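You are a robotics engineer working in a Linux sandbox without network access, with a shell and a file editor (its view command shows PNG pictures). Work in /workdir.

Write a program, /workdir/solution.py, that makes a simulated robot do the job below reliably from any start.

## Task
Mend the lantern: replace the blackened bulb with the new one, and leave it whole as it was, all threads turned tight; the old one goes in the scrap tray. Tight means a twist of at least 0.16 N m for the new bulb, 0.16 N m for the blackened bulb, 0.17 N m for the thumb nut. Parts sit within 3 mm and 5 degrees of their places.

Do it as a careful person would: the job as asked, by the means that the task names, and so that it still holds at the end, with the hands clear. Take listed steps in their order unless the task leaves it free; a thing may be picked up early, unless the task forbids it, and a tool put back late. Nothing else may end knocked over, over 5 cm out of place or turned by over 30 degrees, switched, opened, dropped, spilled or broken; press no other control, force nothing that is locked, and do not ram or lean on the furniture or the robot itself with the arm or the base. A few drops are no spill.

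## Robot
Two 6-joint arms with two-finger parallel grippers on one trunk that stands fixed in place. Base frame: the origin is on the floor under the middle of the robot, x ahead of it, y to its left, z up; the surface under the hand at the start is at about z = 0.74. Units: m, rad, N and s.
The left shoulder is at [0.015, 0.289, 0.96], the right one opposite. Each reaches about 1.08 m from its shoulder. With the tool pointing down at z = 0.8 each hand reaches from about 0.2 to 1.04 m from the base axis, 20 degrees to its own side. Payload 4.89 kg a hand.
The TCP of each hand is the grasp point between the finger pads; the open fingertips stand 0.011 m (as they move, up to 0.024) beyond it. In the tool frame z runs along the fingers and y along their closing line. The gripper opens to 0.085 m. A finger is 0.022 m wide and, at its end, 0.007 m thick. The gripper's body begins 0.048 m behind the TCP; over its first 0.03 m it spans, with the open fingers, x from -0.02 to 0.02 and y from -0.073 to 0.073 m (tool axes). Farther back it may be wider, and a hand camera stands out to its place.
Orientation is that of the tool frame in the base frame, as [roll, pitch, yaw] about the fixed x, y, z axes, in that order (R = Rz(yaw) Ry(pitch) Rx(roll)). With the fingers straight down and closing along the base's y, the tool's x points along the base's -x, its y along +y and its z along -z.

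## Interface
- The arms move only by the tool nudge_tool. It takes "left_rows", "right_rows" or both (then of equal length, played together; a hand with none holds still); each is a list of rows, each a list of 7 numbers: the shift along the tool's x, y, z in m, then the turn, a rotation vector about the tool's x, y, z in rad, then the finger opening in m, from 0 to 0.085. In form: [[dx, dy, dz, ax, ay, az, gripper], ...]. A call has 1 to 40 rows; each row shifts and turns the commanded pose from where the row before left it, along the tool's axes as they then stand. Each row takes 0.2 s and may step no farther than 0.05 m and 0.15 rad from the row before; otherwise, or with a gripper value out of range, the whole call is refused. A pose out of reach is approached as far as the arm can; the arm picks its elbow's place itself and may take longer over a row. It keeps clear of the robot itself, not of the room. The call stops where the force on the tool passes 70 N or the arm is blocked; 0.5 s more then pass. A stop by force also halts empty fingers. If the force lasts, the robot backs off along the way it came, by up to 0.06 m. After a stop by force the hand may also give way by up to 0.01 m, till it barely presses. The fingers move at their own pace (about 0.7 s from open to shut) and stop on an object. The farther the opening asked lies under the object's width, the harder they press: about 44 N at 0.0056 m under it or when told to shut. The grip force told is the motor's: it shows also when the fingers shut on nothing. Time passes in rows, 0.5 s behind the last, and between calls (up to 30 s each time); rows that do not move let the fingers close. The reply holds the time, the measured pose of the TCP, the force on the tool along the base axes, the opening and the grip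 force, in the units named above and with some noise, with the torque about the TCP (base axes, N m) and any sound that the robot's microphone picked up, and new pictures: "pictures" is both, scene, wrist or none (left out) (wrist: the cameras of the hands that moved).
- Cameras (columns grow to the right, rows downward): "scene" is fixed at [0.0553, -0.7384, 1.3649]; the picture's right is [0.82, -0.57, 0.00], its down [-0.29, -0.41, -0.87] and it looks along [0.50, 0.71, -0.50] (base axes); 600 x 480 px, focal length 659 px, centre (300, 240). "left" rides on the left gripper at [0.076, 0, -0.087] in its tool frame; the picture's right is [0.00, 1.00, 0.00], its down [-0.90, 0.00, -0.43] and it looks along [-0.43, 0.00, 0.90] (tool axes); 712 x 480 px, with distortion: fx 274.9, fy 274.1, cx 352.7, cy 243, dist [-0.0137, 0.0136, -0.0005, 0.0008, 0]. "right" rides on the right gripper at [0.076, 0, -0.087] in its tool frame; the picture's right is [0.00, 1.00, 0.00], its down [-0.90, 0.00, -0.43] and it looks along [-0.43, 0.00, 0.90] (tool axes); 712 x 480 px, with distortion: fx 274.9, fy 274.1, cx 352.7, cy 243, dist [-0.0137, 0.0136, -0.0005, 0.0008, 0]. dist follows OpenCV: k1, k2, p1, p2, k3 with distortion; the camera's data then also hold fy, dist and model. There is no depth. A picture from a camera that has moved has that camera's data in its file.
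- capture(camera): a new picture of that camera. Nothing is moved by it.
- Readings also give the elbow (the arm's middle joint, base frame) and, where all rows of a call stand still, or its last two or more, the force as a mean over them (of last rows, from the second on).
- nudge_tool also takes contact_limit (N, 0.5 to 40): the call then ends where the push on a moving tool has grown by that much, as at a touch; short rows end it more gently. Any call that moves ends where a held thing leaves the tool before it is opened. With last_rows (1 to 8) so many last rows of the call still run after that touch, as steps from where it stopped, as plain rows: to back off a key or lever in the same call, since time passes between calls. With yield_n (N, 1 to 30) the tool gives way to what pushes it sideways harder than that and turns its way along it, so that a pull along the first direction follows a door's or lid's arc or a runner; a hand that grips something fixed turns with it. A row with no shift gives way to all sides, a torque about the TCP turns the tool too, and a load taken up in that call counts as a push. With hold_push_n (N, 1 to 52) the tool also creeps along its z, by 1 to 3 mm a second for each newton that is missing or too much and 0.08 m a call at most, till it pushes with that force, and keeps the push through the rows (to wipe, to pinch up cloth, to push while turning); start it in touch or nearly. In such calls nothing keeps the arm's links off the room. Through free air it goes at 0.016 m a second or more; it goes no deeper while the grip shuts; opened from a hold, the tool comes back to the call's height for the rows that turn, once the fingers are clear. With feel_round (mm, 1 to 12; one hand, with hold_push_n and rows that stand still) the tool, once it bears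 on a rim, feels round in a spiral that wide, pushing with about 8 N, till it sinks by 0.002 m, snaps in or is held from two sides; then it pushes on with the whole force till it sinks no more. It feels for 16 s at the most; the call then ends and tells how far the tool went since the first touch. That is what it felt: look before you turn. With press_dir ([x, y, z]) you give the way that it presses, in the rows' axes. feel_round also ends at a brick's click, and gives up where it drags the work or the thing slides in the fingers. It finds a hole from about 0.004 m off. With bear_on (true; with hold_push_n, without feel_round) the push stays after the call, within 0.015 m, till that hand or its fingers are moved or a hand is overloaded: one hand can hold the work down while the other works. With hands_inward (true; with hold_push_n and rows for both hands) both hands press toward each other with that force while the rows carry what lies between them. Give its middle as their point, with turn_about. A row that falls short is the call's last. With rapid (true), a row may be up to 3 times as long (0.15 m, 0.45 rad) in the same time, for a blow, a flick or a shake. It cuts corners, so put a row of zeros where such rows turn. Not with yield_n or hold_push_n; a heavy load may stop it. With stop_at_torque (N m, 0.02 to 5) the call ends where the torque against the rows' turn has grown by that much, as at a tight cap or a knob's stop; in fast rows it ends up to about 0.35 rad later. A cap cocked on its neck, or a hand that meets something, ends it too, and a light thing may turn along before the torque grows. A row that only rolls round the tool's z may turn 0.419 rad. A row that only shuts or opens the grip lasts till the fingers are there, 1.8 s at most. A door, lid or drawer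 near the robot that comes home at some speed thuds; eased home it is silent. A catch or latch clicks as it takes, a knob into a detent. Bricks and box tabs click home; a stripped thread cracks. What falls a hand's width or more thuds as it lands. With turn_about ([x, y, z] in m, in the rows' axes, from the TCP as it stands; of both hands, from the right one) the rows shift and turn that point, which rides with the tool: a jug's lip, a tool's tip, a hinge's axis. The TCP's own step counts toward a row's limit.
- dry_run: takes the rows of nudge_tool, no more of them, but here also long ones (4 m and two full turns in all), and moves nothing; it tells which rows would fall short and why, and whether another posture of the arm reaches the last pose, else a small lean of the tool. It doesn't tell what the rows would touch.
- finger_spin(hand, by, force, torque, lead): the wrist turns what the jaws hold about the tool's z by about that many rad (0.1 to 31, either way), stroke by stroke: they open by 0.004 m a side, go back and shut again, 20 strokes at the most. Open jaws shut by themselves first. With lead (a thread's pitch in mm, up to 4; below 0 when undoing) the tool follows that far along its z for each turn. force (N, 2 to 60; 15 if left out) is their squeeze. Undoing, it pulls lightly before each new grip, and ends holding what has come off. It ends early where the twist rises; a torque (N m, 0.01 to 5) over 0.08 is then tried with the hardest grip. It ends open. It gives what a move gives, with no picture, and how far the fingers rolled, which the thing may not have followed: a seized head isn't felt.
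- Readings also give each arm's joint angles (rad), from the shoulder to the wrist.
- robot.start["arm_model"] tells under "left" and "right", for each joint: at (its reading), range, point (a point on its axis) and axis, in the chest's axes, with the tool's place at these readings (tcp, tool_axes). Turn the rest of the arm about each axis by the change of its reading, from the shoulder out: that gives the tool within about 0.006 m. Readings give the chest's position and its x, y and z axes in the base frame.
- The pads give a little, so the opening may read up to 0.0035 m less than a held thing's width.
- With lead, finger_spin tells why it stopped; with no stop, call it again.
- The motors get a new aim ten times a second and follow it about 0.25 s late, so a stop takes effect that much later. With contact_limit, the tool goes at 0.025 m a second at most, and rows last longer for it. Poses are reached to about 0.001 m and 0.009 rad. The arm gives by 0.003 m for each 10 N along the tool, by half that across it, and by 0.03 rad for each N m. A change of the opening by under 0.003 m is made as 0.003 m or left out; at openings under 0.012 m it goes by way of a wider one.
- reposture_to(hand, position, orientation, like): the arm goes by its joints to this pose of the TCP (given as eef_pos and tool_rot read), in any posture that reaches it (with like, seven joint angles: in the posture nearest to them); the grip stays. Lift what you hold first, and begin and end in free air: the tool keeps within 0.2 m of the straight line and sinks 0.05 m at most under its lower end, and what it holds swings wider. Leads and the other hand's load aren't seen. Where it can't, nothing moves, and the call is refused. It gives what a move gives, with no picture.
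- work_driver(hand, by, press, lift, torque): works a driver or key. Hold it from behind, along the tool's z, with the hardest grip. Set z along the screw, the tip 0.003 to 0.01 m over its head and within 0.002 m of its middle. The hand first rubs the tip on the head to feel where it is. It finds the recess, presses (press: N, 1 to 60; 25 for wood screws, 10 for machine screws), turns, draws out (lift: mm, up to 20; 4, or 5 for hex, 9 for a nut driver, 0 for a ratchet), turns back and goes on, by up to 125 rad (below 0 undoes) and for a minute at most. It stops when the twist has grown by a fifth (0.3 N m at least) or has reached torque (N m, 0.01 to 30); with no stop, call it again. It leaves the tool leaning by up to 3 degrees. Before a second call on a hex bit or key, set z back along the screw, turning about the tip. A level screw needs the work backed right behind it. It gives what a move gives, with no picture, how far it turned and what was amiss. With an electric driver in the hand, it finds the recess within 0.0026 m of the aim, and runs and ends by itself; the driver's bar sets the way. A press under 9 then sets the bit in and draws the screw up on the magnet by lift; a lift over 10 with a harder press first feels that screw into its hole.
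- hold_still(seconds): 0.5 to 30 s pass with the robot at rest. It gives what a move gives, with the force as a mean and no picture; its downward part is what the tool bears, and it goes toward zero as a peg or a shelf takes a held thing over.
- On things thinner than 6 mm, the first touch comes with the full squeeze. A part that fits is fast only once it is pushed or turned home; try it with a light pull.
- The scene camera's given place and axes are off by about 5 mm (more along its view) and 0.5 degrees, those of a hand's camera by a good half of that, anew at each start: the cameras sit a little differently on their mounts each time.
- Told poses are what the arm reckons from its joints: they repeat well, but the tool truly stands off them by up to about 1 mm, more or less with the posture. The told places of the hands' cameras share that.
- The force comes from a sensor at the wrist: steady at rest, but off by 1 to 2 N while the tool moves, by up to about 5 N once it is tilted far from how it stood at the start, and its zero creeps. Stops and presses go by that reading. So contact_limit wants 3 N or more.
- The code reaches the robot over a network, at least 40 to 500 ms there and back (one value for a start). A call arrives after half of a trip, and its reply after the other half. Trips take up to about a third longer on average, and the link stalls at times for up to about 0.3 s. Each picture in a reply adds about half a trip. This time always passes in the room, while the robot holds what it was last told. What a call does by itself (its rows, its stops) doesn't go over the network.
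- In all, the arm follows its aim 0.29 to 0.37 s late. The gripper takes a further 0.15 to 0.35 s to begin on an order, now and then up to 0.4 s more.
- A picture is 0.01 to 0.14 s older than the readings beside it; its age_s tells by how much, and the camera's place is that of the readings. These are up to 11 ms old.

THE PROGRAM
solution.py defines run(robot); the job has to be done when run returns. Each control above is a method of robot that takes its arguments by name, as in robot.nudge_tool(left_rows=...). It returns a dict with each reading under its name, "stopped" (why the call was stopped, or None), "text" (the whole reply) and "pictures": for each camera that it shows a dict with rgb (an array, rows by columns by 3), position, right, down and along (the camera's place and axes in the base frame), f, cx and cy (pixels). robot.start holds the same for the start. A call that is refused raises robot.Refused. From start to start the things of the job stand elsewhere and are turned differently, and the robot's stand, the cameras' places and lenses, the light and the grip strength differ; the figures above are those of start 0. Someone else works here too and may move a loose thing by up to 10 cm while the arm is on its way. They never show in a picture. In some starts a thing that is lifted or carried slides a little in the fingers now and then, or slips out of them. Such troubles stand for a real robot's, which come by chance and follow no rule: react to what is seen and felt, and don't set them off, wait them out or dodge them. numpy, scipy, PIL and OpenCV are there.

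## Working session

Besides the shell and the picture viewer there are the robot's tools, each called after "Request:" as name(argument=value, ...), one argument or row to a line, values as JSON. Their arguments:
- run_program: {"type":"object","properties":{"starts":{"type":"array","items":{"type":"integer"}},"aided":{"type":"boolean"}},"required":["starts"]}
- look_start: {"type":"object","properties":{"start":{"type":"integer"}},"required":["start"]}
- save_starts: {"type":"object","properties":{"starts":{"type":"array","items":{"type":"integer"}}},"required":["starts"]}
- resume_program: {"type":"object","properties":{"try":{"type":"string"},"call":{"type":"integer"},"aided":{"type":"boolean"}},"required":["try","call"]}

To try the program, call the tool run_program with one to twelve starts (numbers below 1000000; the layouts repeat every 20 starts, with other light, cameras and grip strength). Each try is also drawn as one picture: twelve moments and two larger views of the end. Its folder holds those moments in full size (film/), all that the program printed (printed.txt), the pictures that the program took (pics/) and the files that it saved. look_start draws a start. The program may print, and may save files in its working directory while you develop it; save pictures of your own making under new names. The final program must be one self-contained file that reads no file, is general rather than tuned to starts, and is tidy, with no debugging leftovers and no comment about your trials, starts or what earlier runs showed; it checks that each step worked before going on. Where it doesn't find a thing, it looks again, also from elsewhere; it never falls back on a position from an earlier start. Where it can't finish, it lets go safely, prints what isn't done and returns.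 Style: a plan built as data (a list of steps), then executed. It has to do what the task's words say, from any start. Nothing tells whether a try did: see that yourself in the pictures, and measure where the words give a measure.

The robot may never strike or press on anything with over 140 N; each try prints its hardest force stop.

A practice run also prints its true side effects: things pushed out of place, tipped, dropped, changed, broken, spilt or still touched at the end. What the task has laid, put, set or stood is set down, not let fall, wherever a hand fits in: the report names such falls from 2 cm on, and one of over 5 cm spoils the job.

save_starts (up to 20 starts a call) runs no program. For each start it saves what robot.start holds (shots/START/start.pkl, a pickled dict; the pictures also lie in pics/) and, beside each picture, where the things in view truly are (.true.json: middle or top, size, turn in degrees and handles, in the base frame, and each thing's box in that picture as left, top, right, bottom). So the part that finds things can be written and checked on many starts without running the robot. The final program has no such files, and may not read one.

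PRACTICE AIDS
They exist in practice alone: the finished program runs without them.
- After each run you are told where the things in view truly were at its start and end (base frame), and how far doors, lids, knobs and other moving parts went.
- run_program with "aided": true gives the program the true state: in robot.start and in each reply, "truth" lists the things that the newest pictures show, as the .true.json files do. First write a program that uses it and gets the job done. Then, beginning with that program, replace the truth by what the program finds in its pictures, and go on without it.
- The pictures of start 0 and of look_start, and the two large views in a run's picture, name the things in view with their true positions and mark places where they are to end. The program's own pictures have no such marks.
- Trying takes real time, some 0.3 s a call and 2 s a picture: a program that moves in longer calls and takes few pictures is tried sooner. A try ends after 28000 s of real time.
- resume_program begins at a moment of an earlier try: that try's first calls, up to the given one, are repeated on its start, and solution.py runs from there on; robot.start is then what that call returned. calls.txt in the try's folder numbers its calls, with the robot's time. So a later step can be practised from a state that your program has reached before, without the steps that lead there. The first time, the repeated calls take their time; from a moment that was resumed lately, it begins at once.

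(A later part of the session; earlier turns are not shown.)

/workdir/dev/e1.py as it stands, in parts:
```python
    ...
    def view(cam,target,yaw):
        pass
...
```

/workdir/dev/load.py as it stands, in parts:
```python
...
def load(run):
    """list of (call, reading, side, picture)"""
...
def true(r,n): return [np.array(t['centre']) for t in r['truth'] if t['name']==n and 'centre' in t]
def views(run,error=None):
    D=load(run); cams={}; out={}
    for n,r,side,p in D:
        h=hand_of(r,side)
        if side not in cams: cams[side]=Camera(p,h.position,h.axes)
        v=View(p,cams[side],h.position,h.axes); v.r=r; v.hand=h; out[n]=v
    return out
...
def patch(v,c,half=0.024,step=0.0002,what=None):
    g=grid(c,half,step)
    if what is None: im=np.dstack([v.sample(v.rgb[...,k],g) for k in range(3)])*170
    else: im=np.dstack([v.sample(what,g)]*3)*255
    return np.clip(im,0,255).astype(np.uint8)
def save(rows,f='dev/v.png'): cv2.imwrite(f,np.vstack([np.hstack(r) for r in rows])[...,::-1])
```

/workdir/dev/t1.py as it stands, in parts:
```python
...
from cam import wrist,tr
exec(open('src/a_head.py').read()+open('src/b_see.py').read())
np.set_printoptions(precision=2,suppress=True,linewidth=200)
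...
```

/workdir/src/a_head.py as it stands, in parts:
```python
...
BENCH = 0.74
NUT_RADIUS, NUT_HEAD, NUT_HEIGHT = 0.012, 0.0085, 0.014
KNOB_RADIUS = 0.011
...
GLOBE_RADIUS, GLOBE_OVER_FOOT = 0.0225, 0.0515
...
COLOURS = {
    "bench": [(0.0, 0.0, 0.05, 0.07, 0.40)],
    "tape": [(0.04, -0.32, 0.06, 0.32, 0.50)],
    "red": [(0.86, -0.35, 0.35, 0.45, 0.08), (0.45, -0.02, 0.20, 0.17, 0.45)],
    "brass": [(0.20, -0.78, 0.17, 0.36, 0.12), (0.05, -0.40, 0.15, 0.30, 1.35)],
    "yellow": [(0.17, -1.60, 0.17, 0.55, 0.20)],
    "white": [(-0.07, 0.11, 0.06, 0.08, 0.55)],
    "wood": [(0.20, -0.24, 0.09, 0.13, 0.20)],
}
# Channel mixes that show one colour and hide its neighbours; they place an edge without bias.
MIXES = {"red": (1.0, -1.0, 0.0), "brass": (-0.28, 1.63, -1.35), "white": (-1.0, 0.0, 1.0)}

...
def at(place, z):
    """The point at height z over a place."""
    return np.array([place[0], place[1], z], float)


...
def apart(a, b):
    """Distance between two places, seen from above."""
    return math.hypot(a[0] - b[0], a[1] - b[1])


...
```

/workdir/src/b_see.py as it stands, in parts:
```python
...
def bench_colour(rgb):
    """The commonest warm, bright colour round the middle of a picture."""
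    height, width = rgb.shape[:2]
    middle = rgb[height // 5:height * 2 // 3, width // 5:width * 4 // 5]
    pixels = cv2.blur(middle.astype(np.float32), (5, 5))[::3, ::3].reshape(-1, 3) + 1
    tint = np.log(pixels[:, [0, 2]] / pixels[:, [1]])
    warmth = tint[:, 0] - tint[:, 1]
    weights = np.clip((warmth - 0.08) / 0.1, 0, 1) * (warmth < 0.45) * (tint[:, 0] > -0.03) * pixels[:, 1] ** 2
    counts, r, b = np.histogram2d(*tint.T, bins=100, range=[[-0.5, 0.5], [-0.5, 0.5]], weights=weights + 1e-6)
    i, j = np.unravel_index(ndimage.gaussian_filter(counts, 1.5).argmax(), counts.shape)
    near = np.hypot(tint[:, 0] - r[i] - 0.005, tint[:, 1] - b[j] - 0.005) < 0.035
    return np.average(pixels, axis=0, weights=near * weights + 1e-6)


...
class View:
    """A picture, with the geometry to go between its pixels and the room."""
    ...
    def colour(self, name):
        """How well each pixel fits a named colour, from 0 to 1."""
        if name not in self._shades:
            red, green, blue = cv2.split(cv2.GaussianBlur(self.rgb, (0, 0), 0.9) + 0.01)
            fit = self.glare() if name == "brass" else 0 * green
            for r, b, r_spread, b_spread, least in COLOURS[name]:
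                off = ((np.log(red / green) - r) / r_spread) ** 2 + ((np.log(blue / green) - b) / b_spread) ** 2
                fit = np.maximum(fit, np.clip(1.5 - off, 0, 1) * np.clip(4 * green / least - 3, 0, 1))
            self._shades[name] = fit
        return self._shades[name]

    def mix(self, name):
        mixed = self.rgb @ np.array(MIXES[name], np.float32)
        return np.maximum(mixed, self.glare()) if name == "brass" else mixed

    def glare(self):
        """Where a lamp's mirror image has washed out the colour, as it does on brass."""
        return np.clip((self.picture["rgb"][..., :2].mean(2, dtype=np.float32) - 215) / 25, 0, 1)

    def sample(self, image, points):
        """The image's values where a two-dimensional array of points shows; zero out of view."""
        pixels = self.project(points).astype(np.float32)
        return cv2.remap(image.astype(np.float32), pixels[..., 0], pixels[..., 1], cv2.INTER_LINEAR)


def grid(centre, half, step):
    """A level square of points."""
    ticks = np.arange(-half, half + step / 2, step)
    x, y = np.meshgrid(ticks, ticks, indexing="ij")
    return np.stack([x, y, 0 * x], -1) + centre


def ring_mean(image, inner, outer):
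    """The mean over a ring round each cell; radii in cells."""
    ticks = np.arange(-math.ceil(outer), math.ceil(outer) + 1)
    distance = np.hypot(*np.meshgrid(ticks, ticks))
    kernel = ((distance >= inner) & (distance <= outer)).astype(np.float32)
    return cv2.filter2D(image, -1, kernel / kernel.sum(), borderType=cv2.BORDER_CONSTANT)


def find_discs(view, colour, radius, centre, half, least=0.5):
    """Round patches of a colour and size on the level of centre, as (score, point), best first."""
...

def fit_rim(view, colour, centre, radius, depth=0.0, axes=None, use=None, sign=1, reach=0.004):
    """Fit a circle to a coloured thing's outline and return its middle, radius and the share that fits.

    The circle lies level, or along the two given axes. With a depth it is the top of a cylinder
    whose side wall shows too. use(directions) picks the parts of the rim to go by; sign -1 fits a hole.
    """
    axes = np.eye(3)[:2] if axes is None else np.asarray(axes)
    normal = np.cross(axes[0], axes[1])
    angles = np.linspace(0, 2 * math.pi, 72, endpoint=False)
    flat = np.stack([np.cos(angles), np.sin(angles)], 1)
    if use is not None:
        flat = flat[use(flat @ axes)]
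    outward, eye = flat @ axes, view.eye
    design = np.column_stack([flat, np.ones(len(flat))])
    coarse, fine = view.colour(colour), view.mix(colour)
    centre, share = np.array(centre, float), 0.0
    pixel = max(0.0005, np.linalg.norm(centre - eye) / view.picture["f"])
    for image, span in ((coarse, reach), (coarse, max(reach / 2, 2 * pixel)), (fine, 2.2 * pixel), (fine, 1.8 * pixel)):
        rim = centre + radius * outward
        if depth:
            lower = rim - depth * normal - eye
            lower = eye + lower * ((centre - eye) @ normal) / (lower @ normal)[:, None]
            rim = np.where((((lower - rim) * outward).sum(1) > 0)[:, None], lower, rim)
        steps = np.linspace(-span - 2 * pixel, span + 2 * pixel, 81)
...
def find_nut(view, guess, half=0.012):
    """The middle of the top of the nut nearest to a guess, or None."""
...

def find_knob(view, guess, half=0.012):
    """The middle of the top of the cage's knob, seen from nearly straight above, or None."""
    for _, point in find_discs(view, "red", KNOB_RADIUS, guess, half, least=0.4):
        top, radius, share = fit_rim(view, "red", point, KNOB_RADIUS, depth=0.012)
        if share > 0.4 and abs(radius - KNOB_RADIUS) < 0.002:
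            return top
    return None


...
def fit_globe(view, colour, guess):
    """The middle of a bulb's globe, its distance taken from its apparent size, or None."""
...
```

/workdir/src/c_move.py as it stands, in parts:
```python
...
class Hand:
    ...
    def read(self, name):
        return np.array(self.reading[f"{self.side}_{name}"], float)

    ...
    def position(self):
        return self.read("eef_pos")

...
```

View /workdir/dev/v.png

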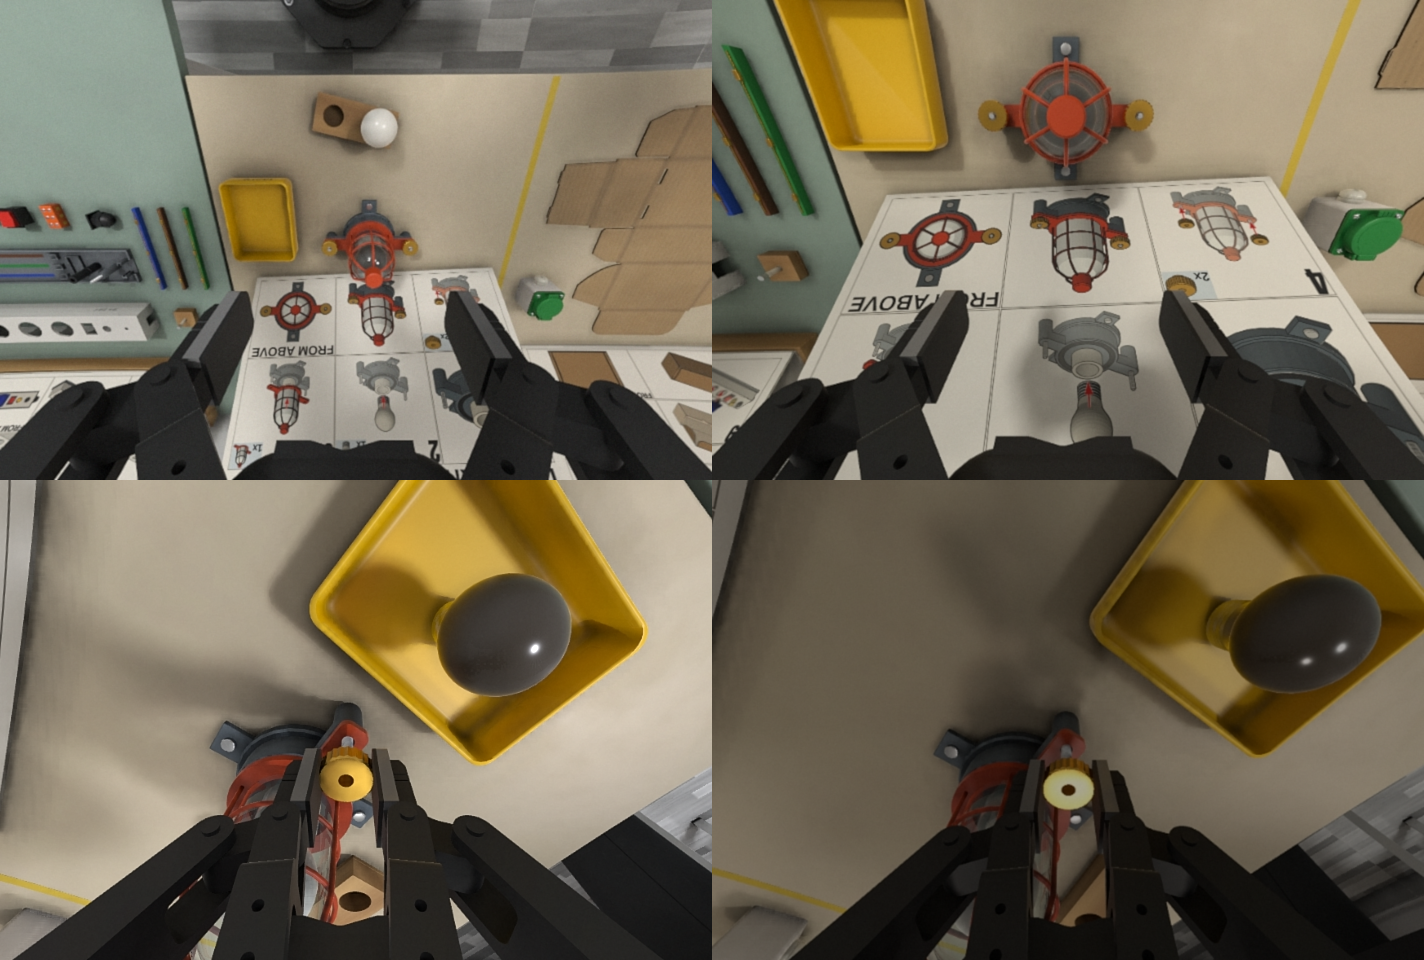

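```bash
cd /workdir && cat > dev/t4.py <<'E'
exec(open('/workdir/dev/load.py').read())
for run in ('010_start24','010_start23','010_start22','010_start21'):
    D=load(run)
    print(run,[ (n,s,bench_colour(p['rgb']).round().astype(int).tolist()) for n,r,s,p in D[:3]+D[9:10]])
E
python dev/t4.py; cd runs; sed -n 660,720p 010_start21/log.txt | cut -c1-130; cat 010_start21/printed.txt | head
```

```text
010_start24 [(3, 'right', [164, 152, 130]), (6, 'left', [189, 182, 166]), (7, 'left', [206, 199, 181])]
010_start23 [(3, 'right', [125, 114, 97]), (5, 'right', [114, 104, 87]), (7, 'right', [118, 107, 90]), (25, 'right', [118, 108, 91])]
010_start22 [(3, 'left', [174, 163, 145]), (5, 'left', [159, 149, 131]), (7, 'left', [170, 159, 140]), (25, 'left', [171, 160, 142])]
010_start21 [(3, 'left', [180, 161, 138]), (5, 'left', [163, 145, 123]), (7, 'left', [168, 149, 127]), (25, 'left', [182, 162, 139])]
557 t1074 nud  713.6,78.3,928.5 y2.19 F-1.7,0.4,-0.2 M-0.05,-0.25,0.01 w0.0237 g42.4  n(713,79,909,-19,1)
558 t1076 nud  712.5,78.4,823.3 y2.20 F-0.6,0.7,0.5 M-0.08,-0.06,0.0 w0.0237 g42.3  n(712,79,804,-18,1)
559 t1077 nud  712.4,78.5,823.6 y2.20 F-0.8,0.4,0.5 M-0.03,-0.08,0.0 w0.0237 g42.8 
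# held nut [-0.3031  0.1271 12.6994]
560 t1078 nud  713.5,78.3,821.1 y2.20 F-1.4,0.5,0.5 M-0.08,-0.18,0.01 w0.0237 g42.9  n(713,79,802,-18,1)
561 t1079 nud  713.0,78.6,821.2 y2.20 F-1.6,0.3,-0.2 M-0.02,-0.19,0.02 w0.0237 g43.4 
562 t1080 nud  713.2,77.6,822.1 y2.20 F-1.3,0.7,0.3 M-0.08,-0.16,0.01 w0.0237 g42.7  n(713,78,803,-18,0)
563 t1082 nud contact=4 713.0,78.0,807.1 y2.20 F-0.7,1.1,1.0 M-0.17,-0.06,0.01 w0.0237 g42.4 STOP the force on the tool changed by
# nut touch [ 0.073  -0.2247  5.6   ] 0.0124
564 t1085 nud stop_at=0.2 712.8,77.9,806.9 y0.95 F-0.8,0.2,2.9 M0.01,-0.1,0.03 w0.0237 g42.7  n(713,78,788,-90,0)
565 t1086 nud  712.8,77.9,806.9 y0.94 F0.5,-0.4,-4.5 M0.01,-0.12,-0.01 w0.0237 g42.1 
# start_thread 0.8071 0.8069 0.8069 True
566 t1087 nud  712.8,77.9,806.9 y0.95 F-1.4,0.3,-0.7 M0.01,-0.05,-0.02 w0.0237 g42.9 
567 t1090 nud  712.9,77.9,807.1 y2.20 F-0.9,-0.2,0.7 M0.03,-0.09,0.01 w0.0329 g0.1 
568 t1092 nud stop_at=0.13 712.8,77.9,806.9 y0.94 F-0.8,-0.3,1.0 M0.06,-0.06,0.02 w0.0237 g43.4  n(713,78,788,-162,0)
569 t1094 nud  712.8,77.9,807.0 y2.20 F-1.7,0.1,0.0 M-0.01,-0.23,0.02 w0.0329 g0.1 
570 t1097 nud stop_at=0.13 713.2,78.4,806.0 y0.94 F-1.2,0.4,-0.2 M-0.06,-0.19,0.01 w0.0237 g42.6  n(713,78,787,127,0)
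571 t1099 nud  713.1,78.4,806.0 y2.19 F-0.6,-0.7,0.3 M0.09,-0.09,-0.01 w0.0326 g0.0 
572 t1102 nud stop_at=0.13 712.9,78.2,807.3 y0.94 F-1.3,0.2,3.8 M0.01,-0.13,0.02 w0.0237 g42.2  n(713,78,787,55,0)
573 t1104 nud  712.9,78.4,805.9 y2.20 F-0.8,0.5,0.2 M-0.05,-0.1,0.01 w0.0329 g0.0 
574 t1106 nud stop_at=0.13 713.2,78.3,806.9 y0.94 F-1.2,0.6,3.2 M-0.06,-0.12,0.03 w0.0237 g42.9  n(713,78,787,-17,0)
575 t1108 nud  713.0,78.3,806.5 y2.20 F-1.3,-0.5,0.4 M0.09,-0.18,-0.01 w0.0329 g0.1 
576 t1110 nud stop_at=0.13 713.1,78.4,805.4 y0.94 F-0.3,0.2,0.6 M0.0,-0.12,0.04 w0.0237 g42.6  n(713,78,787,-89,0)
577 t1112 nud  713.0,78.3,805.4 y2.20 F-1.0,0.6,0.6 M-0.05,-0.13,0.0 w0.0326 g0.0 
578 t1115 nud stop_at=0.13 713.1,78.0,806.6 y0.94 F-1.2,-0.2,1.9 M0.04,-0.17,0.03 w0.0237 g42.8  n(713,78,787,-161,0)
579 t1117 nud  713.0,78.1,806.5 y2.19 F-1.4,0.7,0.1 M-0.09,-0.18,0.01 w0.0329 g0.0 
580 t1120 nud stop_at=0.13 713.0,78.3,804.8 y0.95 F-1.5,-0.3,0.3 M0.01,-0.21,0.02 w0.0237 g42.8  n(713,78,786,127,0)
581 t1122 nud  712.9,78.3,804.7 y2.20 F-1.3,0.2,-0.1 M-0.01,-0.18,-0.01 w0.0326 g0.0 
582 t1124 nud stop_at=0.13 713.0,78.1,806.1 y1.03 F-0.5,0.3,1.0 M-0.03,-0.06,0.0 w0.0241 g42.9 STOP the torque grew by the amount 
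583 t1125 nud  713.0,78.1,806.1 y1.03 F-0.7,0.5,0.8 M-0.01,-0.08,0.03 w0.0241 g42.4 
584 t1126 nud  713.0,78.1,806.1 y1.03 F-0.5,0.6,0.5 M-0.03,-0.06,0.04 w0.0241 g42.8 
585 t1128 nud  713.0,78.0,806.1 y0.95 F-0.5,-0.5,-0.1 M0.09,-0.05,0.04 w0.0241 g42.4  n(713,78,786,56,0)
586 t1129 nud  713.0,78.0,806.1 y0.95 F-0.9,-0.1,0.0 M0.04,-0.11,0.03 w0.0241 g42.8 
587 t1130 nud  713.0,78.0,806.1 y0.95 F-0.2,-0.3,0.1 M0.09,-0.02,0.04 w0.0241 g43.1 
# tighten 0.047
588 t1132 nud  713.1,78.0,806.2 y2.19 F-1.4,0.2,0.6 M-0.01,-0.19,0.02 w0.0329 g0.0 
589 t1134 nud stop_at=0.13 713.0,78.3,804.8 y0.94 F-1.1,-0.1,0.6 M-0.01,-0.14,0.02 w0.0241 g43.2  n(713,78,786,-16,0)
590 t1136 nud  713.0,78.2,804.8 y2.20 F-0.6,0.5,0.5 M-0.07,-0.08,0.01 w0.0329 g0.1 
591 t1139 nud stop_at=0.13 712.8,78.2,805.0 y0.95 F-1.8,0.2,0.9 M-0.02,-0.2,0.02 w0.0241 g42.6  n(713,78,786,-88,0)
592 t1141 nud  713.0,78.2,805.2 y2.20 F-0.2,-0.1,-0.4 M0.02,-0.01,0.01 w0.0329 g0.1 
593 t1143 nud stop_at=0.13 713.2,78.8,804.0 y0.94 F2.7,-0.8,-0.2 M-0.04,-0.11,0.03 w0.0241 g43.2  n(713,78,786,-160,0)
594 t1146 nud  712.8,78.9,804.0 y2.20 F-0.9,0.3,-0.3 M-0.03,-0.09,0.01 w0.0329 g0.0 
595 t1148 nud stop_at=0.13 713.2,78.5,805.1 y0.94 F0.6,3.9,2.6 M-0.06,-0.08,0.03 w0.0241 g43.0  n(713,78,785,128,0)
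596 t1151 nud  712.9,77.9,804.8 y2.20 F-0.7,0.1,0.2 M-0.01,-0.08,0.0 w0.0329 g0.0  n(713,78,785,127,0)
597 t1153 nud stop_at=0.13 712.7,77.8,803.7 y0.94 F-0.9,-0.1,0.3 M0.04,-0.06,0.01 w0.0241 g42.8  n(713,78,785,55,0)
598 t1155 nud  712.7,77.8,803.8 y2.20 F-1.1,0.2,0.4 M-0.04,-0.15,0.0 w0.0326 g0.1 
599 t1158 nud stop_at=0.13 713.2,78.3,804.7 y0.94 F-0.4,-0.6,1.4 M0.08,-0.11,0.01 w0.0241 g42.6  n(713,78,785,-16,0)
600 t1160 nud  713.1,78.3,804.4 y2.20 F-0.3,0.1,0.5 M-0.01,-0.05,0.0 w0.0329 g0.0 
601 t1162 nud stop_at=0.13 713.0,78.1,804.2 y0.94 F-0.9,-0.1,3.8 M0.05,-0.06,0.02 w0.0241 g43.2  n(713,78,785,-88,0)
602 t1164 nud  712.8,78.2,803.7 y2.20 F-0.8,-0.2,0.8 M0.05,-0.1,-0.01 w0.0329 g0.2 
603 t1167 nud stop_at=0.13 713.0,78.1,803.6 y0.95 F-0.7,0.6,0.0 M-0.05,-0.09,0.02 w0.0241 g42.9  n(713,78,785,-160,0)
604 t1169 nud  713.0,78.1,803.6 y2.20 F-1.4,-0.1,0.8 M0.02,-0.18,-0.01 w0.0329 g0.0 
605 t1172 nud stop_at=0.13 712.8,78.0,803.9 y1.72 F-0.8,-0.1,1.8 M-0.01,-0.12,0.01 w0.0241 g42.5 STOP the torque grew by the amoun
606 t1173 nud  712.8,78.0,803.9 y1.72 F-0.8,0.0,0.9 M0.01,-0.11,0.04 w0.0241 g43.1 
607 t1174 nud  712.8,78.0,803.9 y1.72 F-1.0,0.3,1.0 M-0.02,-0.12,0.04 w0.0241 g43.0 
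608 t1175 nud  712.8,78.0,803.9 y1.60 F-0.9,-0.3,-0.3 M0.06,-0.11,0.03 w0.0241 g42.2  n(713,78,784,165,0)
609 t1176 nud  712.8,78.0,803.9 y1.60 F-0.9,-0.1,-0.5 M0.02,-0.11,0.02 w0.0241 g42.8 
610 t1178 nud  712.8,78.0,803.9 y1.60 F-0.9,-0.2,-0.5 M0.04,-0.1,0.02 w0.0241 g43.1 
# tighten 0.033
611 t1179 nud  712.8,78.0,803.9 y1.48 F-1.0,-0.1,0.6 M0.03,-0.12,0.04 w0.0241 g42.8  n(713,78,784,158,0)
612 t1180 nud  712.8,78.0,803.9 y1.48 F-1.0,0.2,0.8 M-0.03,-0.11,0.04 w0.0241 g43.1 
```

```bash
cd /workdir/runs && ls 010_start21 010_start21/film; cat 010_start21/printed.txt | head -20; for s in 21 22 23; do grep -o '[TH]([-0-9,]*)' 010_start$s/log.txt | sort | uniq -c | tr '\n' ' '; echo; done
```

```text
010_start21:
calls.txt
film
film.png
log.pkl
log.txt
pics
printed.txt
solution.py

010_start21/film:
00_0s.png
01_48s.png
02_83s.png
03_141s.png
04_227s.png
05_351s.png
06_490s.png
07_680s.png
08_837s.png
09_1031s.png
10_1205s.png
11_1441s.png
      1 H(613,246,750,-81,0)       1 T(678,-30,757,-90,0) 
      1 H(565,140,750,-95,0)       1 T(648,-106,757,-96,0) 
      1 H(484,-2,750,-80,0)       1 T(578,-230,757,-90,0) 
```

View /workdir/runs/010_start21/film.png

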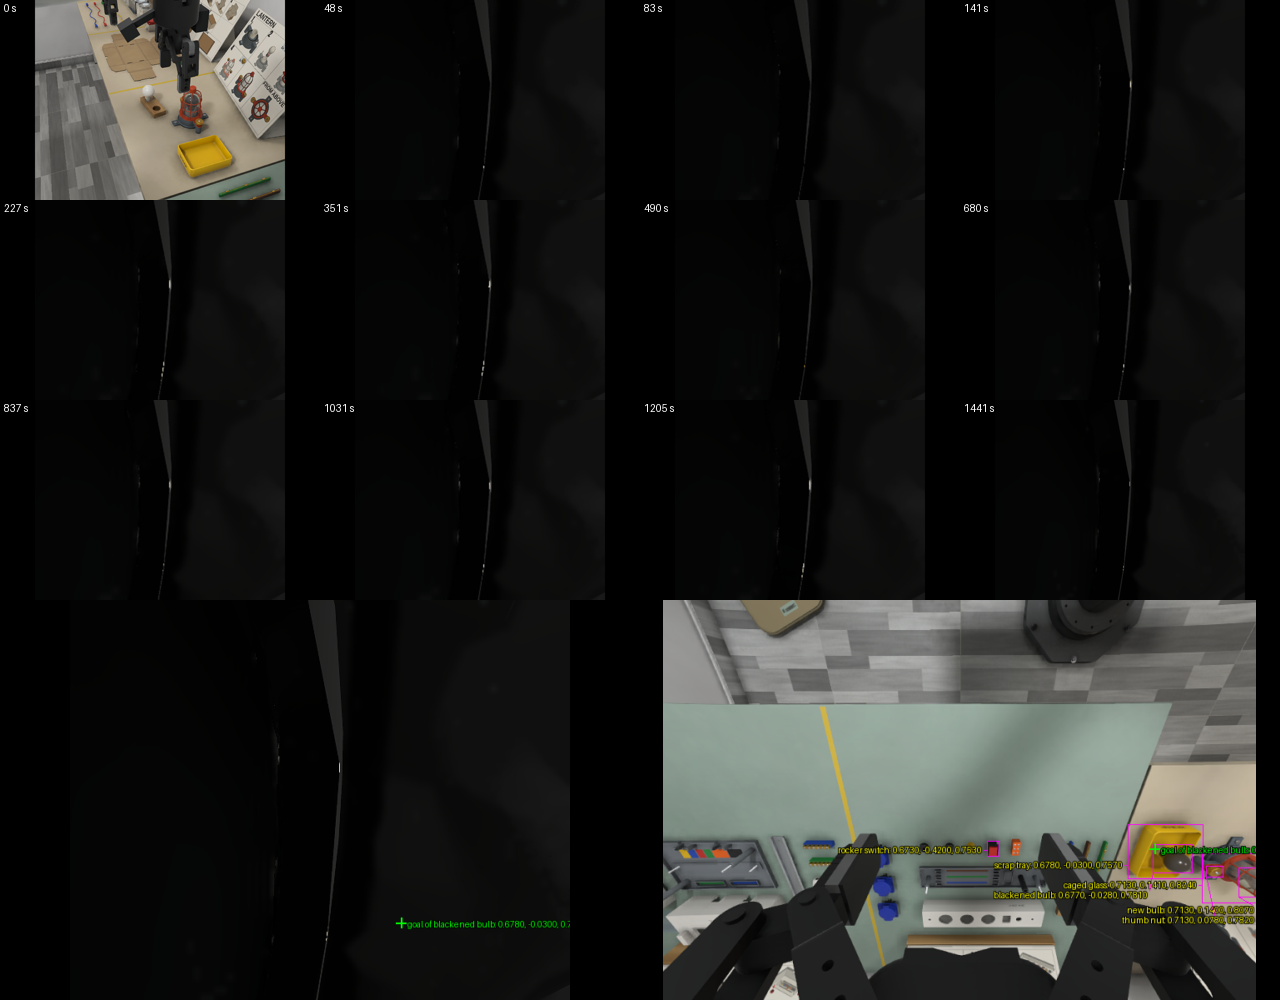

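```bash
cd /workdir && cat > dev/t5.py <<'E'
import pickle,json,glob,numpy as np
np.set_printoptions(precision=2,suppress=True,linewidth=200)
for s in range(20):
    d=pickle.load(open(f'shots/{s}/start.pkl','rb'))
    t=[x for f in glob.glob(f'shots/{s}/pics/*.true.json') for x in (lambda j: j if isinstance(j,list) else j.get('things',j))(json.load(open(f)))]
    g=lambda n:[np.array(x['centre'][:2]) for x in t if x['name']==n and 'centre' in x][0]
    L=g('caged glass')
    print(s,'L',L,'cam',d['pictures']['scene']['position'],'l',np.array(d['left_eef_pos']),'r',np.array(d['right_eef_pos']),'T',g('scrap tray')-L,'N',g('new bulb')-L)
    if s==0: print([x for x in t if x['name'] in('scrap tray','blackened bulb','bulb holder') or 'goal' in x['name']][:4], sorted({x['name'] for x in t}))
E
python dev/t5.py
```

```text
0 L [ 0.56 -0.06] cam [ 0.06 -0.74  1.36] l [0.55 0.11 1.05] r [ 0.53 -0.34  1.04] T [-0.03 -0.17] N [-0.17  0.05]
[{'name': 'blackened bulb', 'centre': [0.563, -0.06, 0.807], 'size': [0.045, 0.045, 0.074], 'yaw': -90.0, 'tilt': 0, 'foot_top_z': [0.77, 0.844], 'box': [299, 257, 329, 294]}, {'name': 'scrap tray', 'top': [0.528, -0.23, 0.744], 'size': [0.09, 0.12], 'yaw': 90.0}, {'name': 'scrap tray', 'centre': [0.528, -0.23, 0.757], 'size': [0.1, 0.13, 0.035], 'yaw': -90.0, 'tilt': 0, 'foot_top_z': [0.74, 0.775], 'box': [309, 331, 426, 423]}, {'name': 'blackened bulb', 'centre': [0.563, -0.06, 0.807], 'size': [0.045, 0.045, 0.074], 'yaw': -90.0, 'tilt': 0, 'foot_top_z': [0.77, 0.844], 'box': [558, 195, 616, 232]}] ['blackened bulb', 'blue bus bar', 'brown bus bar', 'brown mailer right inner wall', 'caged glass', 'cartridge fuse', 'fuse block', 'green bus bar', 'green sample socket', 'new bulb', 'scrap tray', 'socket lid', 'strip gland', 'thumb nut']
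1 L [0.71 0.14] cam [ 0.26 -0.09  1.59] l [0.62 0.43 1.08] r [ 0.55 -0.09  1.02] T [-0.03 -0.17] N [-0.1   0.14]
2 L [0.66 0.04] cam [ 0.32 -0.06  1.68] l [0.62 0.32 1.02] r [ 0.61 -0.22  1.03] T [-0.02 -0.15] N [-0.1   0.13]
3 L [ 0.61 -0.06] cam [ 0.02 -0.88  1.6 ] l [0.54 0.14 1.01] r [ 0.59 -0.27  1.06] T [-0.04 -0.17] N [-0.13  0.09]Traceback (most recent call last):
  File "/workdir/dev/t5.py", line 8, in <module>
    print(s,'L',L,'cam',d['pictures']['scene']['position'],'l',np.array(d['left_eef_pos']),'r',np.array(d['right_eef_pos']),'T',g('scrap tray')-L,'N',g('new bulb')-L)
                                                                                                                                ~^^^^^^^^^^^^^^
  File "/workdir/dev/t5.py", line 6, in <lambda>
    g=lambda n:[np.array(x['centre'][:2]) for x in t if x['name']==n and 'centre' in x][0]
               ~~~~~~~~~~~~~~~~~~~~~~~~~~~~~~~~~~~~~~~~~~~~~~~~~~~~~~~~~~~~~~~~~~~~~~~~^^^
IndexError: list index out of range
```

View /workdir/start0/pics/000_scene.png

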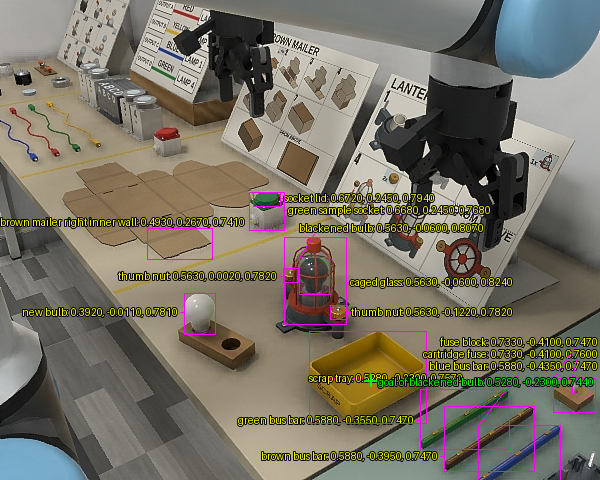

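```bash
cd /workdir && python - <<'E'
import re
p='src/a_head.py'; s=open(p).read()
s=s.replace('''NUT_RADIUS, NUT_HEAD, NUT_HEIGHT = 0.012, 0.0085, 0.014''','''NUT_RADIUS, NUT_BORE, NUT_HEAD, NUT_HEIGHT = 0.012, 0.0033, 0.0085, 0.014''')
s=s.replace('''MIXES = {"red": (1.0, -1.0, 0.0), "brass": (-0.28, 1.63, -1.35), "white": (-1.0, 0.0, 1.0)}''','''MIXES = {"red": (1.0, -1.0, 0.0), "brass": (-0.28, 1.63, -1.35), "white": (-1.0, 0.0, 1.0),
         "light": (0.5, 0.5, 0.0), "dark": (-0.5, -0.5, 0.0)}''')
s=s.replace('''    "wood": [''','''    "dark": [(0.06, 0.06, 0.16, 0.18, 0.05)],
    "wood": [''')
open(p,'w').write(s)
p='src/b_see.py'; s=open(p).read()
s=s.replace('''    """The commonest warm, bright colour round the middle of a picture."""
    height, width = rgb.shape[:2]
    middle = rgb[height // 5:height * 2 // 3, width // 5:width * 4 // 5]''','''    """The commonest warm, bright colour in the part of a survey that shows the front of the bench."""
    height, width = rgb.shape[:2]
    middle = rgb[height // 5:height // 2, width // 4:width * 3 // 4]''')
s=s.replace('''            self._shades[name] = fit
''','''            self._shades[name] = fit * np.clip((0.62 - green) / 0.15, 0, 1) if name == "dark" else fit
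''')
s=s.replace('''def fit_rim(view, colour, centre, radius, depth=0.0, axes=None, use=None, sign=1, reach=0.004):''','''def fit_rim(view, colour, centre, radius, depth=0.0, axes=None, use=None, sign=1, reach=0.004):''')
s=s.replace('''    coarse, fine = view.colour(colour), view.mix(colour)
''','''    fine = view.mix(colour)
    coarse = view.colour(colour) if colour in COLOURS else fine
''')
s=s.replace('''def find_knob(''','''def find_bore(view, guess, half=0.006):
    """The middle of a loose nut's top, told by the dark mouth of its bore, or None."""
    step = 0.0004
    points = grid(guess, half + NUT_RADIUS, step)
    light, brass = view.sample(view.mix("light"), points), view.sample(view.colour("brass"), points)
    face = ring_mean(light, 11, 20)
    score = (1 - ring_mean(light, 0, 7) / (face + 0.05)) * (ring_mean(brass, 12, 24) > 0.5)
    score *= np.linalg.norm(points - guess, axis=-1) < half
    if score.max() < 0.25:
        return None
    mouth, radius, share = fit_rim(view, "light", points.reshape(-1, 3)[score.argmax()], NUT_BORE, sign=-1, reach=0.0012)
    note("bore", score.max(), radius, share)  #dev
    return mouth if share > 0.6 and abs(radius - NUT_BORE) < 0.0007 else None


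def find_knob(''')
open(p,'w').write(s)
E
cat > dev/t6.py <<'E'
exec(open('/workdir/dev/load.py').read())
last=[None]
def note(*a): last[0]=a
rows=[]
for run in ('010_start21','010_start22','010_start23'):
    V=views(run); vs=list(V.values()); 
    log=open(f'runs/{run}/log.txt').read()
    vs[1].camera.error=np.array(re.findall(r'calibrated.*\[(.*)\]\n',log)[0].split(),float)
    row=[]
    for n,v in V.items():
        if v.hand.width<0.026 and v.hand.width>0.023:
            ns=true(v.r,'thumb nut'); t=min(ns,key=lambda c:np.linalg.norm(c-v.hand.position))
            g=at(v.hand.position,t[2]+0.007)
            a=find_nut(v,g,0.008); b=find_bore(v,g)
            f=lambda q: None if q is None else ((q-v.hand.position)@v.hand.axes*1000)[:2]
            print(run[-2:],n,'yaw %.1f'%v.hand.yaw,'true',f(t),'rim',f(a),'bore',f(b),np.array(last[0][1:])*[1,1000,1])
            row.append(patch(v,g,0.016))
    rows.append((row+[row[0]*0]*8)[:8])
save(rows)
E
python dev/t6.py
```

```text
21 102 yaw -0.9 true [-0.09 -0.06] rim [-0.51  0.47] bore [-0.8   0.47] [0.57 3.32 1.  ]
21 106 yaw -0.0 true [-0.4  -0.04] rim [-0.23  0.45] bore [-0.49  0.46] [0.61 3.31 1.  ]
21 191 yaw 2.2 true [-0.52 -0.48] rim [-0.27  0.48] bore [-0.58  0.48] [0.35 3.39 1.  ]
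21 195 yaw 0.0 true [-0.4   0.03] rim [0.11 0.43] bore [-0.05  0.47] [0.57 3.3  1.  ]
21 359 yaw -0.0 true [ 0.08 -0.35] rim [-0.37  0.4 ] bore [-0.64  0.58] [0.74 3.28 1.  ]
21 363 yaw -0.9 true [0.   0.15] rim [-0.22  0.44] bore [-0.56  0.59] [0.62 3.28 1.  ]
21 555 yaw -0.0 true [-0.32  0.31] rim [-0.13  0.49] bore [-0.42  0.52] [0.73 3.28 1.  ]
21 559 yaw 2.2 true [-0.68  0.04] rim [-0.26  0.44] bore [-0.59  0.55] [0.42 3.33 1.  ]
22 104 yaw -0.9 true [0.36 0.85] rim [ 0.06 -0.12] bore [-0.22 -0.17] [0.59 3.27 1.  ]
22 108 yaw 0.0 true [-0.34  0.79] rim [-0.24 -0.13] bore [-0.53 -0.16] [0.61 3.28 1.  ]
22 189 yaw 2.2 true [-0.55 -0.67] rim None bore [-0.17 -0.09] [0.73 3.29 1.  ]
22 193 yaw 0.0 true [-0.27  0.9 ] rim [ 0.3  -0.07] bore [ 0.08 -0.14] [0.57 3.29 1.  ]
22 384 yaw -0.0 true [-0.32  1.01] rim [-0.46 -0.11] bore [-0.73 -0.1 ] [0.73 3.28 1.  ]
22 388 yaw -0.9 true [-0.3   0.24] rim [-0.26 -0.09] bore [-0.5  -0.08] [0.63 3.27 1.  ]
22 511 yaw 0.0 true [0.2  1.39] rim [-0.13 -0.12] bore [-0.38 -0.22] [0.73 3.29 1.  ]
22 515 yaw 2.2 true [-0.62 -0.94] rim [-1.71 -0.52] bore [-0.61 -0.22] [0.72 3.32 1.  ]
22 518 yaw 2.2 true [-0.28 -0.21] rim None bore [-0.76 -0.22] [0.8  3.31 1.  ]
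23 104 yaw -0.9 true [ 0.08 -0.27] rim [0.37 0.14] bore [0.19 0.19] [0.71 3.22 1.  ]
23 108 yaw -0.0 true [0.23 0.17] rim [0.71 0.22] bore [0.52 0.18] [0.65 3.22 1.  ]
23 192 yaw 2.2 true [-0.63  0.5 ] rim None bore None [0.65 3.22 1.  ]
23 196 yaw 0.0 true [-0.33 -0.23] rim [-0.11  0.16] bore [-0.27  0.23] [0.65 3.22 1.  ]
23 402 yaw -0.0 true [ 0.1  -0.13] rim [0.19 0.24] bore [-0.06  0.13] [0.79 3.19 1.  ]
23 406 yaw -0.9 true [ 0.01 -0.17] rim [0.41 0.23] bore [0.18 0.13] [0.73 3.19 1.  ]
23 562 yaw 0.0 true [0.12 0.27] rim [0.48 0.17] bore [0.23 0.15] [0.79 3.21 1.  ]
23 566 yaw 2.2 true [0.47 0.58] rim None bore None [0.79 3.21 1.  ]
```

View /workdir/dev/v.png

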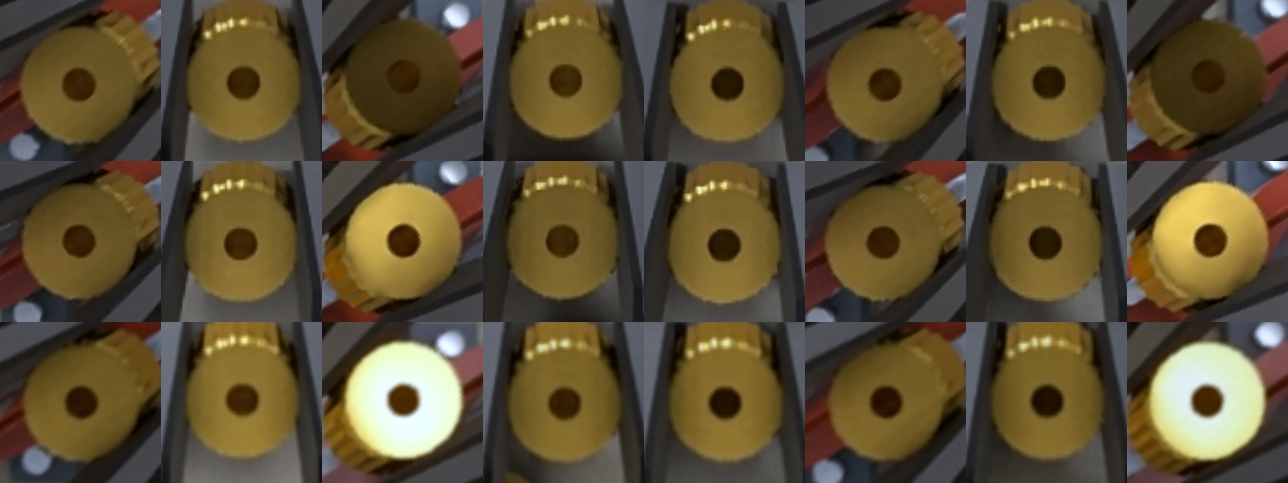

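```bash
cd /workdir && cat > dev/t7.py <<'E'
exec(open('/workdir/dev/load.py').read())
import os
for run in sorted(os.listdir('runs')):
    if not os.path.exists(f'runs/{run}/log.pkl') or run<'008': continue
    try: D=load(run)
    except Exception as e: continue
    if len(D)<8: continue
    side=D[-1][2]; P=[p for n,r,s,p in D if s==side]; b=bench_colour(P[0]['rgb'] if D[0][2]==side else P[min(8,len(P)-1)]['rgb'])
    mx=np.max([cv2.blur(p['rgb'].astype(np.float32),(3,3)).reshape(-1,3).max(0) for p in P],0)
    print(run,side,b.round(),mx.round(),mx/b,'leaflet',np.percentile((P[1]['rgb']/b)[...,1],[99,99.9]))
E
python dev/t7.py
```

```text
009_start20 right [172. 158. 133.] [255. 255. 255.] [1.48 1.61 1.92] leaflet [1.3  1.36]
010_start21 left [185. 165. 142.] [255. 255. 255.] [1.38 1.54 1.79] leaflet [1.09 1.11]
010_start22 left [177. 166. 148.] [255. 255. 255.] [1.44 1.54 1.73] leaflet [1.18 1.21]
010_start23 right [127. 116.  98.] [193. 186. 181.] [1.52 1.61 1.85] leaflet [1.25 1.3 ]
```

```bash
cd /workdir && python - <<'E'
p='src/b_see.py'; s=open(p).read()
s=s.replace('''        return np.clip((self.picture["rgb"][..., :2].mean(2, dtype=np.float32) - 215) / 25, 0, 1)''','''        brightest = min(255.0, 1.55 * float(self.camera.bench_colour[:2].mean()))
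        return np.clip((self.picture["rgb"][..., :2].mean(2, dtype=np.float32) / brightest - 0.86) / 0.09, 0, 1)''')
s=s.replace('''    light, brass = view.sample(view.mix("light"), points), view.sample(view.colour("brass"), points)
    face = ring_mean(light, 11, 20)
    score = (1 - ring_mean(light, 0, 7) / (face + 0.05)) * (ring_mean(brass, 12, 24) > 0.5)
''','''    light = view.sample(view.mix("light"), points)
    face = ring_mean(light, 11, 20)
    uneven = np.sqrt(np.maximum(ring_mean(light ** 2, 11, 20) - face ** 2, 0))
    score = (face - ring_mean(light, 0, 7) - uneven) / (face + 0.05)
''')
s=s.replace("if score.max() < 0.25:","if score.max() < 0.12:")
open(p,'w').write(s)
E
python dev/t6.py | grep 'yaw 2.2'; cat > dev/t8.py <<'E'
exec(open('/workdir/dev/load.py').read())
rows=[]
for run in ('009_start20','010_start21','010_start22','010_start23'):
    V=views(run); vs=list(V.values()); 
    log=open(f'runs/{run}/log.txt').read()
    cam=vs[1].camera
    sv=[v for v in vs if v.camera is cam and v.hand.position[2]>1.05][0]; cam.bench_colour=bench_colour(sv.picture['rgb'])
    V={n:View(v.picture,v.camera,v.tool_position,v.tool_axes).__class__ and v for n,v in V.items()}
    for v in V.values(): v.rgb=(v.picture['rgb']/v.camera.bench_colour).astype(np.float32)
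    cam.error=np.array(re.findall(r'calibrated.*\[(.*)\]\n',log)[0].split(),float)
    row=[]
    for n,v in V.items():
        o=true(v.r,'blackened bulb')
        if o and o[0][2]<0.79 and v.hand.position[2]>0.9 and v.hand.width>0.03 and apart(v.hand.position,o[0])<0.25:
            g=at(o[0],BENCH+0.004+GLOBE_OVER_FOOT)
            d=find_discs(v,'dark',GLOBE_RADIUS,g,0.1,least=0.3)
            f=fit_globe(v,'dark',d[0][1]) if d else None
            print(run[-2:],n,[(round(s,2),round(apart(p,g),3)) for s,p in d][:4],None if f is None else (f-g)*1000)
            row+= [patch(v,g,0.1,0.00125),patch(v,g,0.1,0.00125,v.colour('dark'))]
    if row: rows.append((row+[row[0]*0]*8)[:8])
save(rows)
E
python dev/t8.py
```

```text
21 191 yaw 2.2 true [-0.52 -0.48] rim [-0.27  0.48] bore [-0.58  0.48] [0.15 3.39 1.  ]
21 559 yaw 2.2 true [-0.68  0.04] rim [-0.26  0.44] bore [-0.59  0.55] [0.21 3.33 1.  ]
22 189 yaw 2.2 true [-0.55 -0.67] rim None bore [-0.17 -0.09] [0.55 3.29 1.  ]
22 515 yaw 2.2 true [-0.62 -0.94] rim [-1.71 -0.52] bore [-0.61 -0.22] [0.53 3.32 1.  ]
22 518 yaw 2.2 true [-0.28 -0.21] rim None bore [-0.76 -0.22] [0.6  3.31 1.  ]
23 192 yaw 2.2 true [-0.63  0.5 ] rim None bore [-0.45  0.23] [0.72 3.17 1.  ]
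23 566 yaw 2.2 true [0.47 0.58] rim None bore [-0.13  0.15] [0.73 3.17 1.  ]
21 247 [(0.88, 0.002), (0.71, 0.127)] [ 2.61 -0.61 -6.42]
21 249 [(0.86, 0.005), (0.57, 0.131)] [  6.62  -9.04 -19.97]
21 323 [(0.91, 0.007)] [ 0.69 -5.16 -5.68]
21 325 [(0.89, 0.005), (0.51, 0.133), (0.44, 0.105)] [  3.47  -5.23 -10.07]
21 348 [(0.91, 0.007)] [ 0.8  -4.72 -5.44]
21 548 [(0.89, 0.002), (0.71, 0.087), (0.47, 0.082)] [ 2.33 -0.41 -5.22]
21 809 [(0.86, 0.005), (0.62, 0.131)] [  6.16  -8.96 -19.8 ]
22 245 [(0.88, 0.002), (0.7, 0.127)] [ 2.22 -0.96 -5.64]
22 247 [(0.86, 0.005), (0.83, 0.134)] [  7.52  -8.26 -19.57]
22 350 [(0.58, 0.04), (0.57, 0.129), (0.55, 0.007), (0.33, 0.07)] None
22 352 [(0.9, 0.005), (0.48, 0.128), (0.46, 0.131), (0.45, 0.077)] [ 4.28 -4.32 -9.56]
22 373 [(0.92, 0.005), (0.54, 0.14)] [ 1.33 -4.35 -6.61]
22 502 [(0.8, 0.002), (0.7, 0.064), (0.38, 0.111)] [ 3.59  0.38 -6.67]
23 248 [(0.85, 0.004), (0.34, 0.093)] [  4.72  -0.08 -10.45]
23 250 [(0.81, 0.005), (0.32, 0.121)] [  6.49  -8.08 -18.78]
23 366 [(0.9, 0.007), (0.71, 0.14), (0.36, 0.134)] [ 1.75 -6.59 -7.51]
23 391 [(0.9, 0.007), (0.31, 0.141)] [ 1.52 -5.24 -6.81]
23 393 [(0.9, 0.006), (0.7, 0.131), (0.64, 0.102), (0.34, 0.117)] [ 3.73 -4.08 -8.15]
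23 553 [(0.87, 0.004), (0.72, 0.126), (0.68, 0.127), (0.66, 0.072)] [ 4.56 -1.86 -8.63]
```

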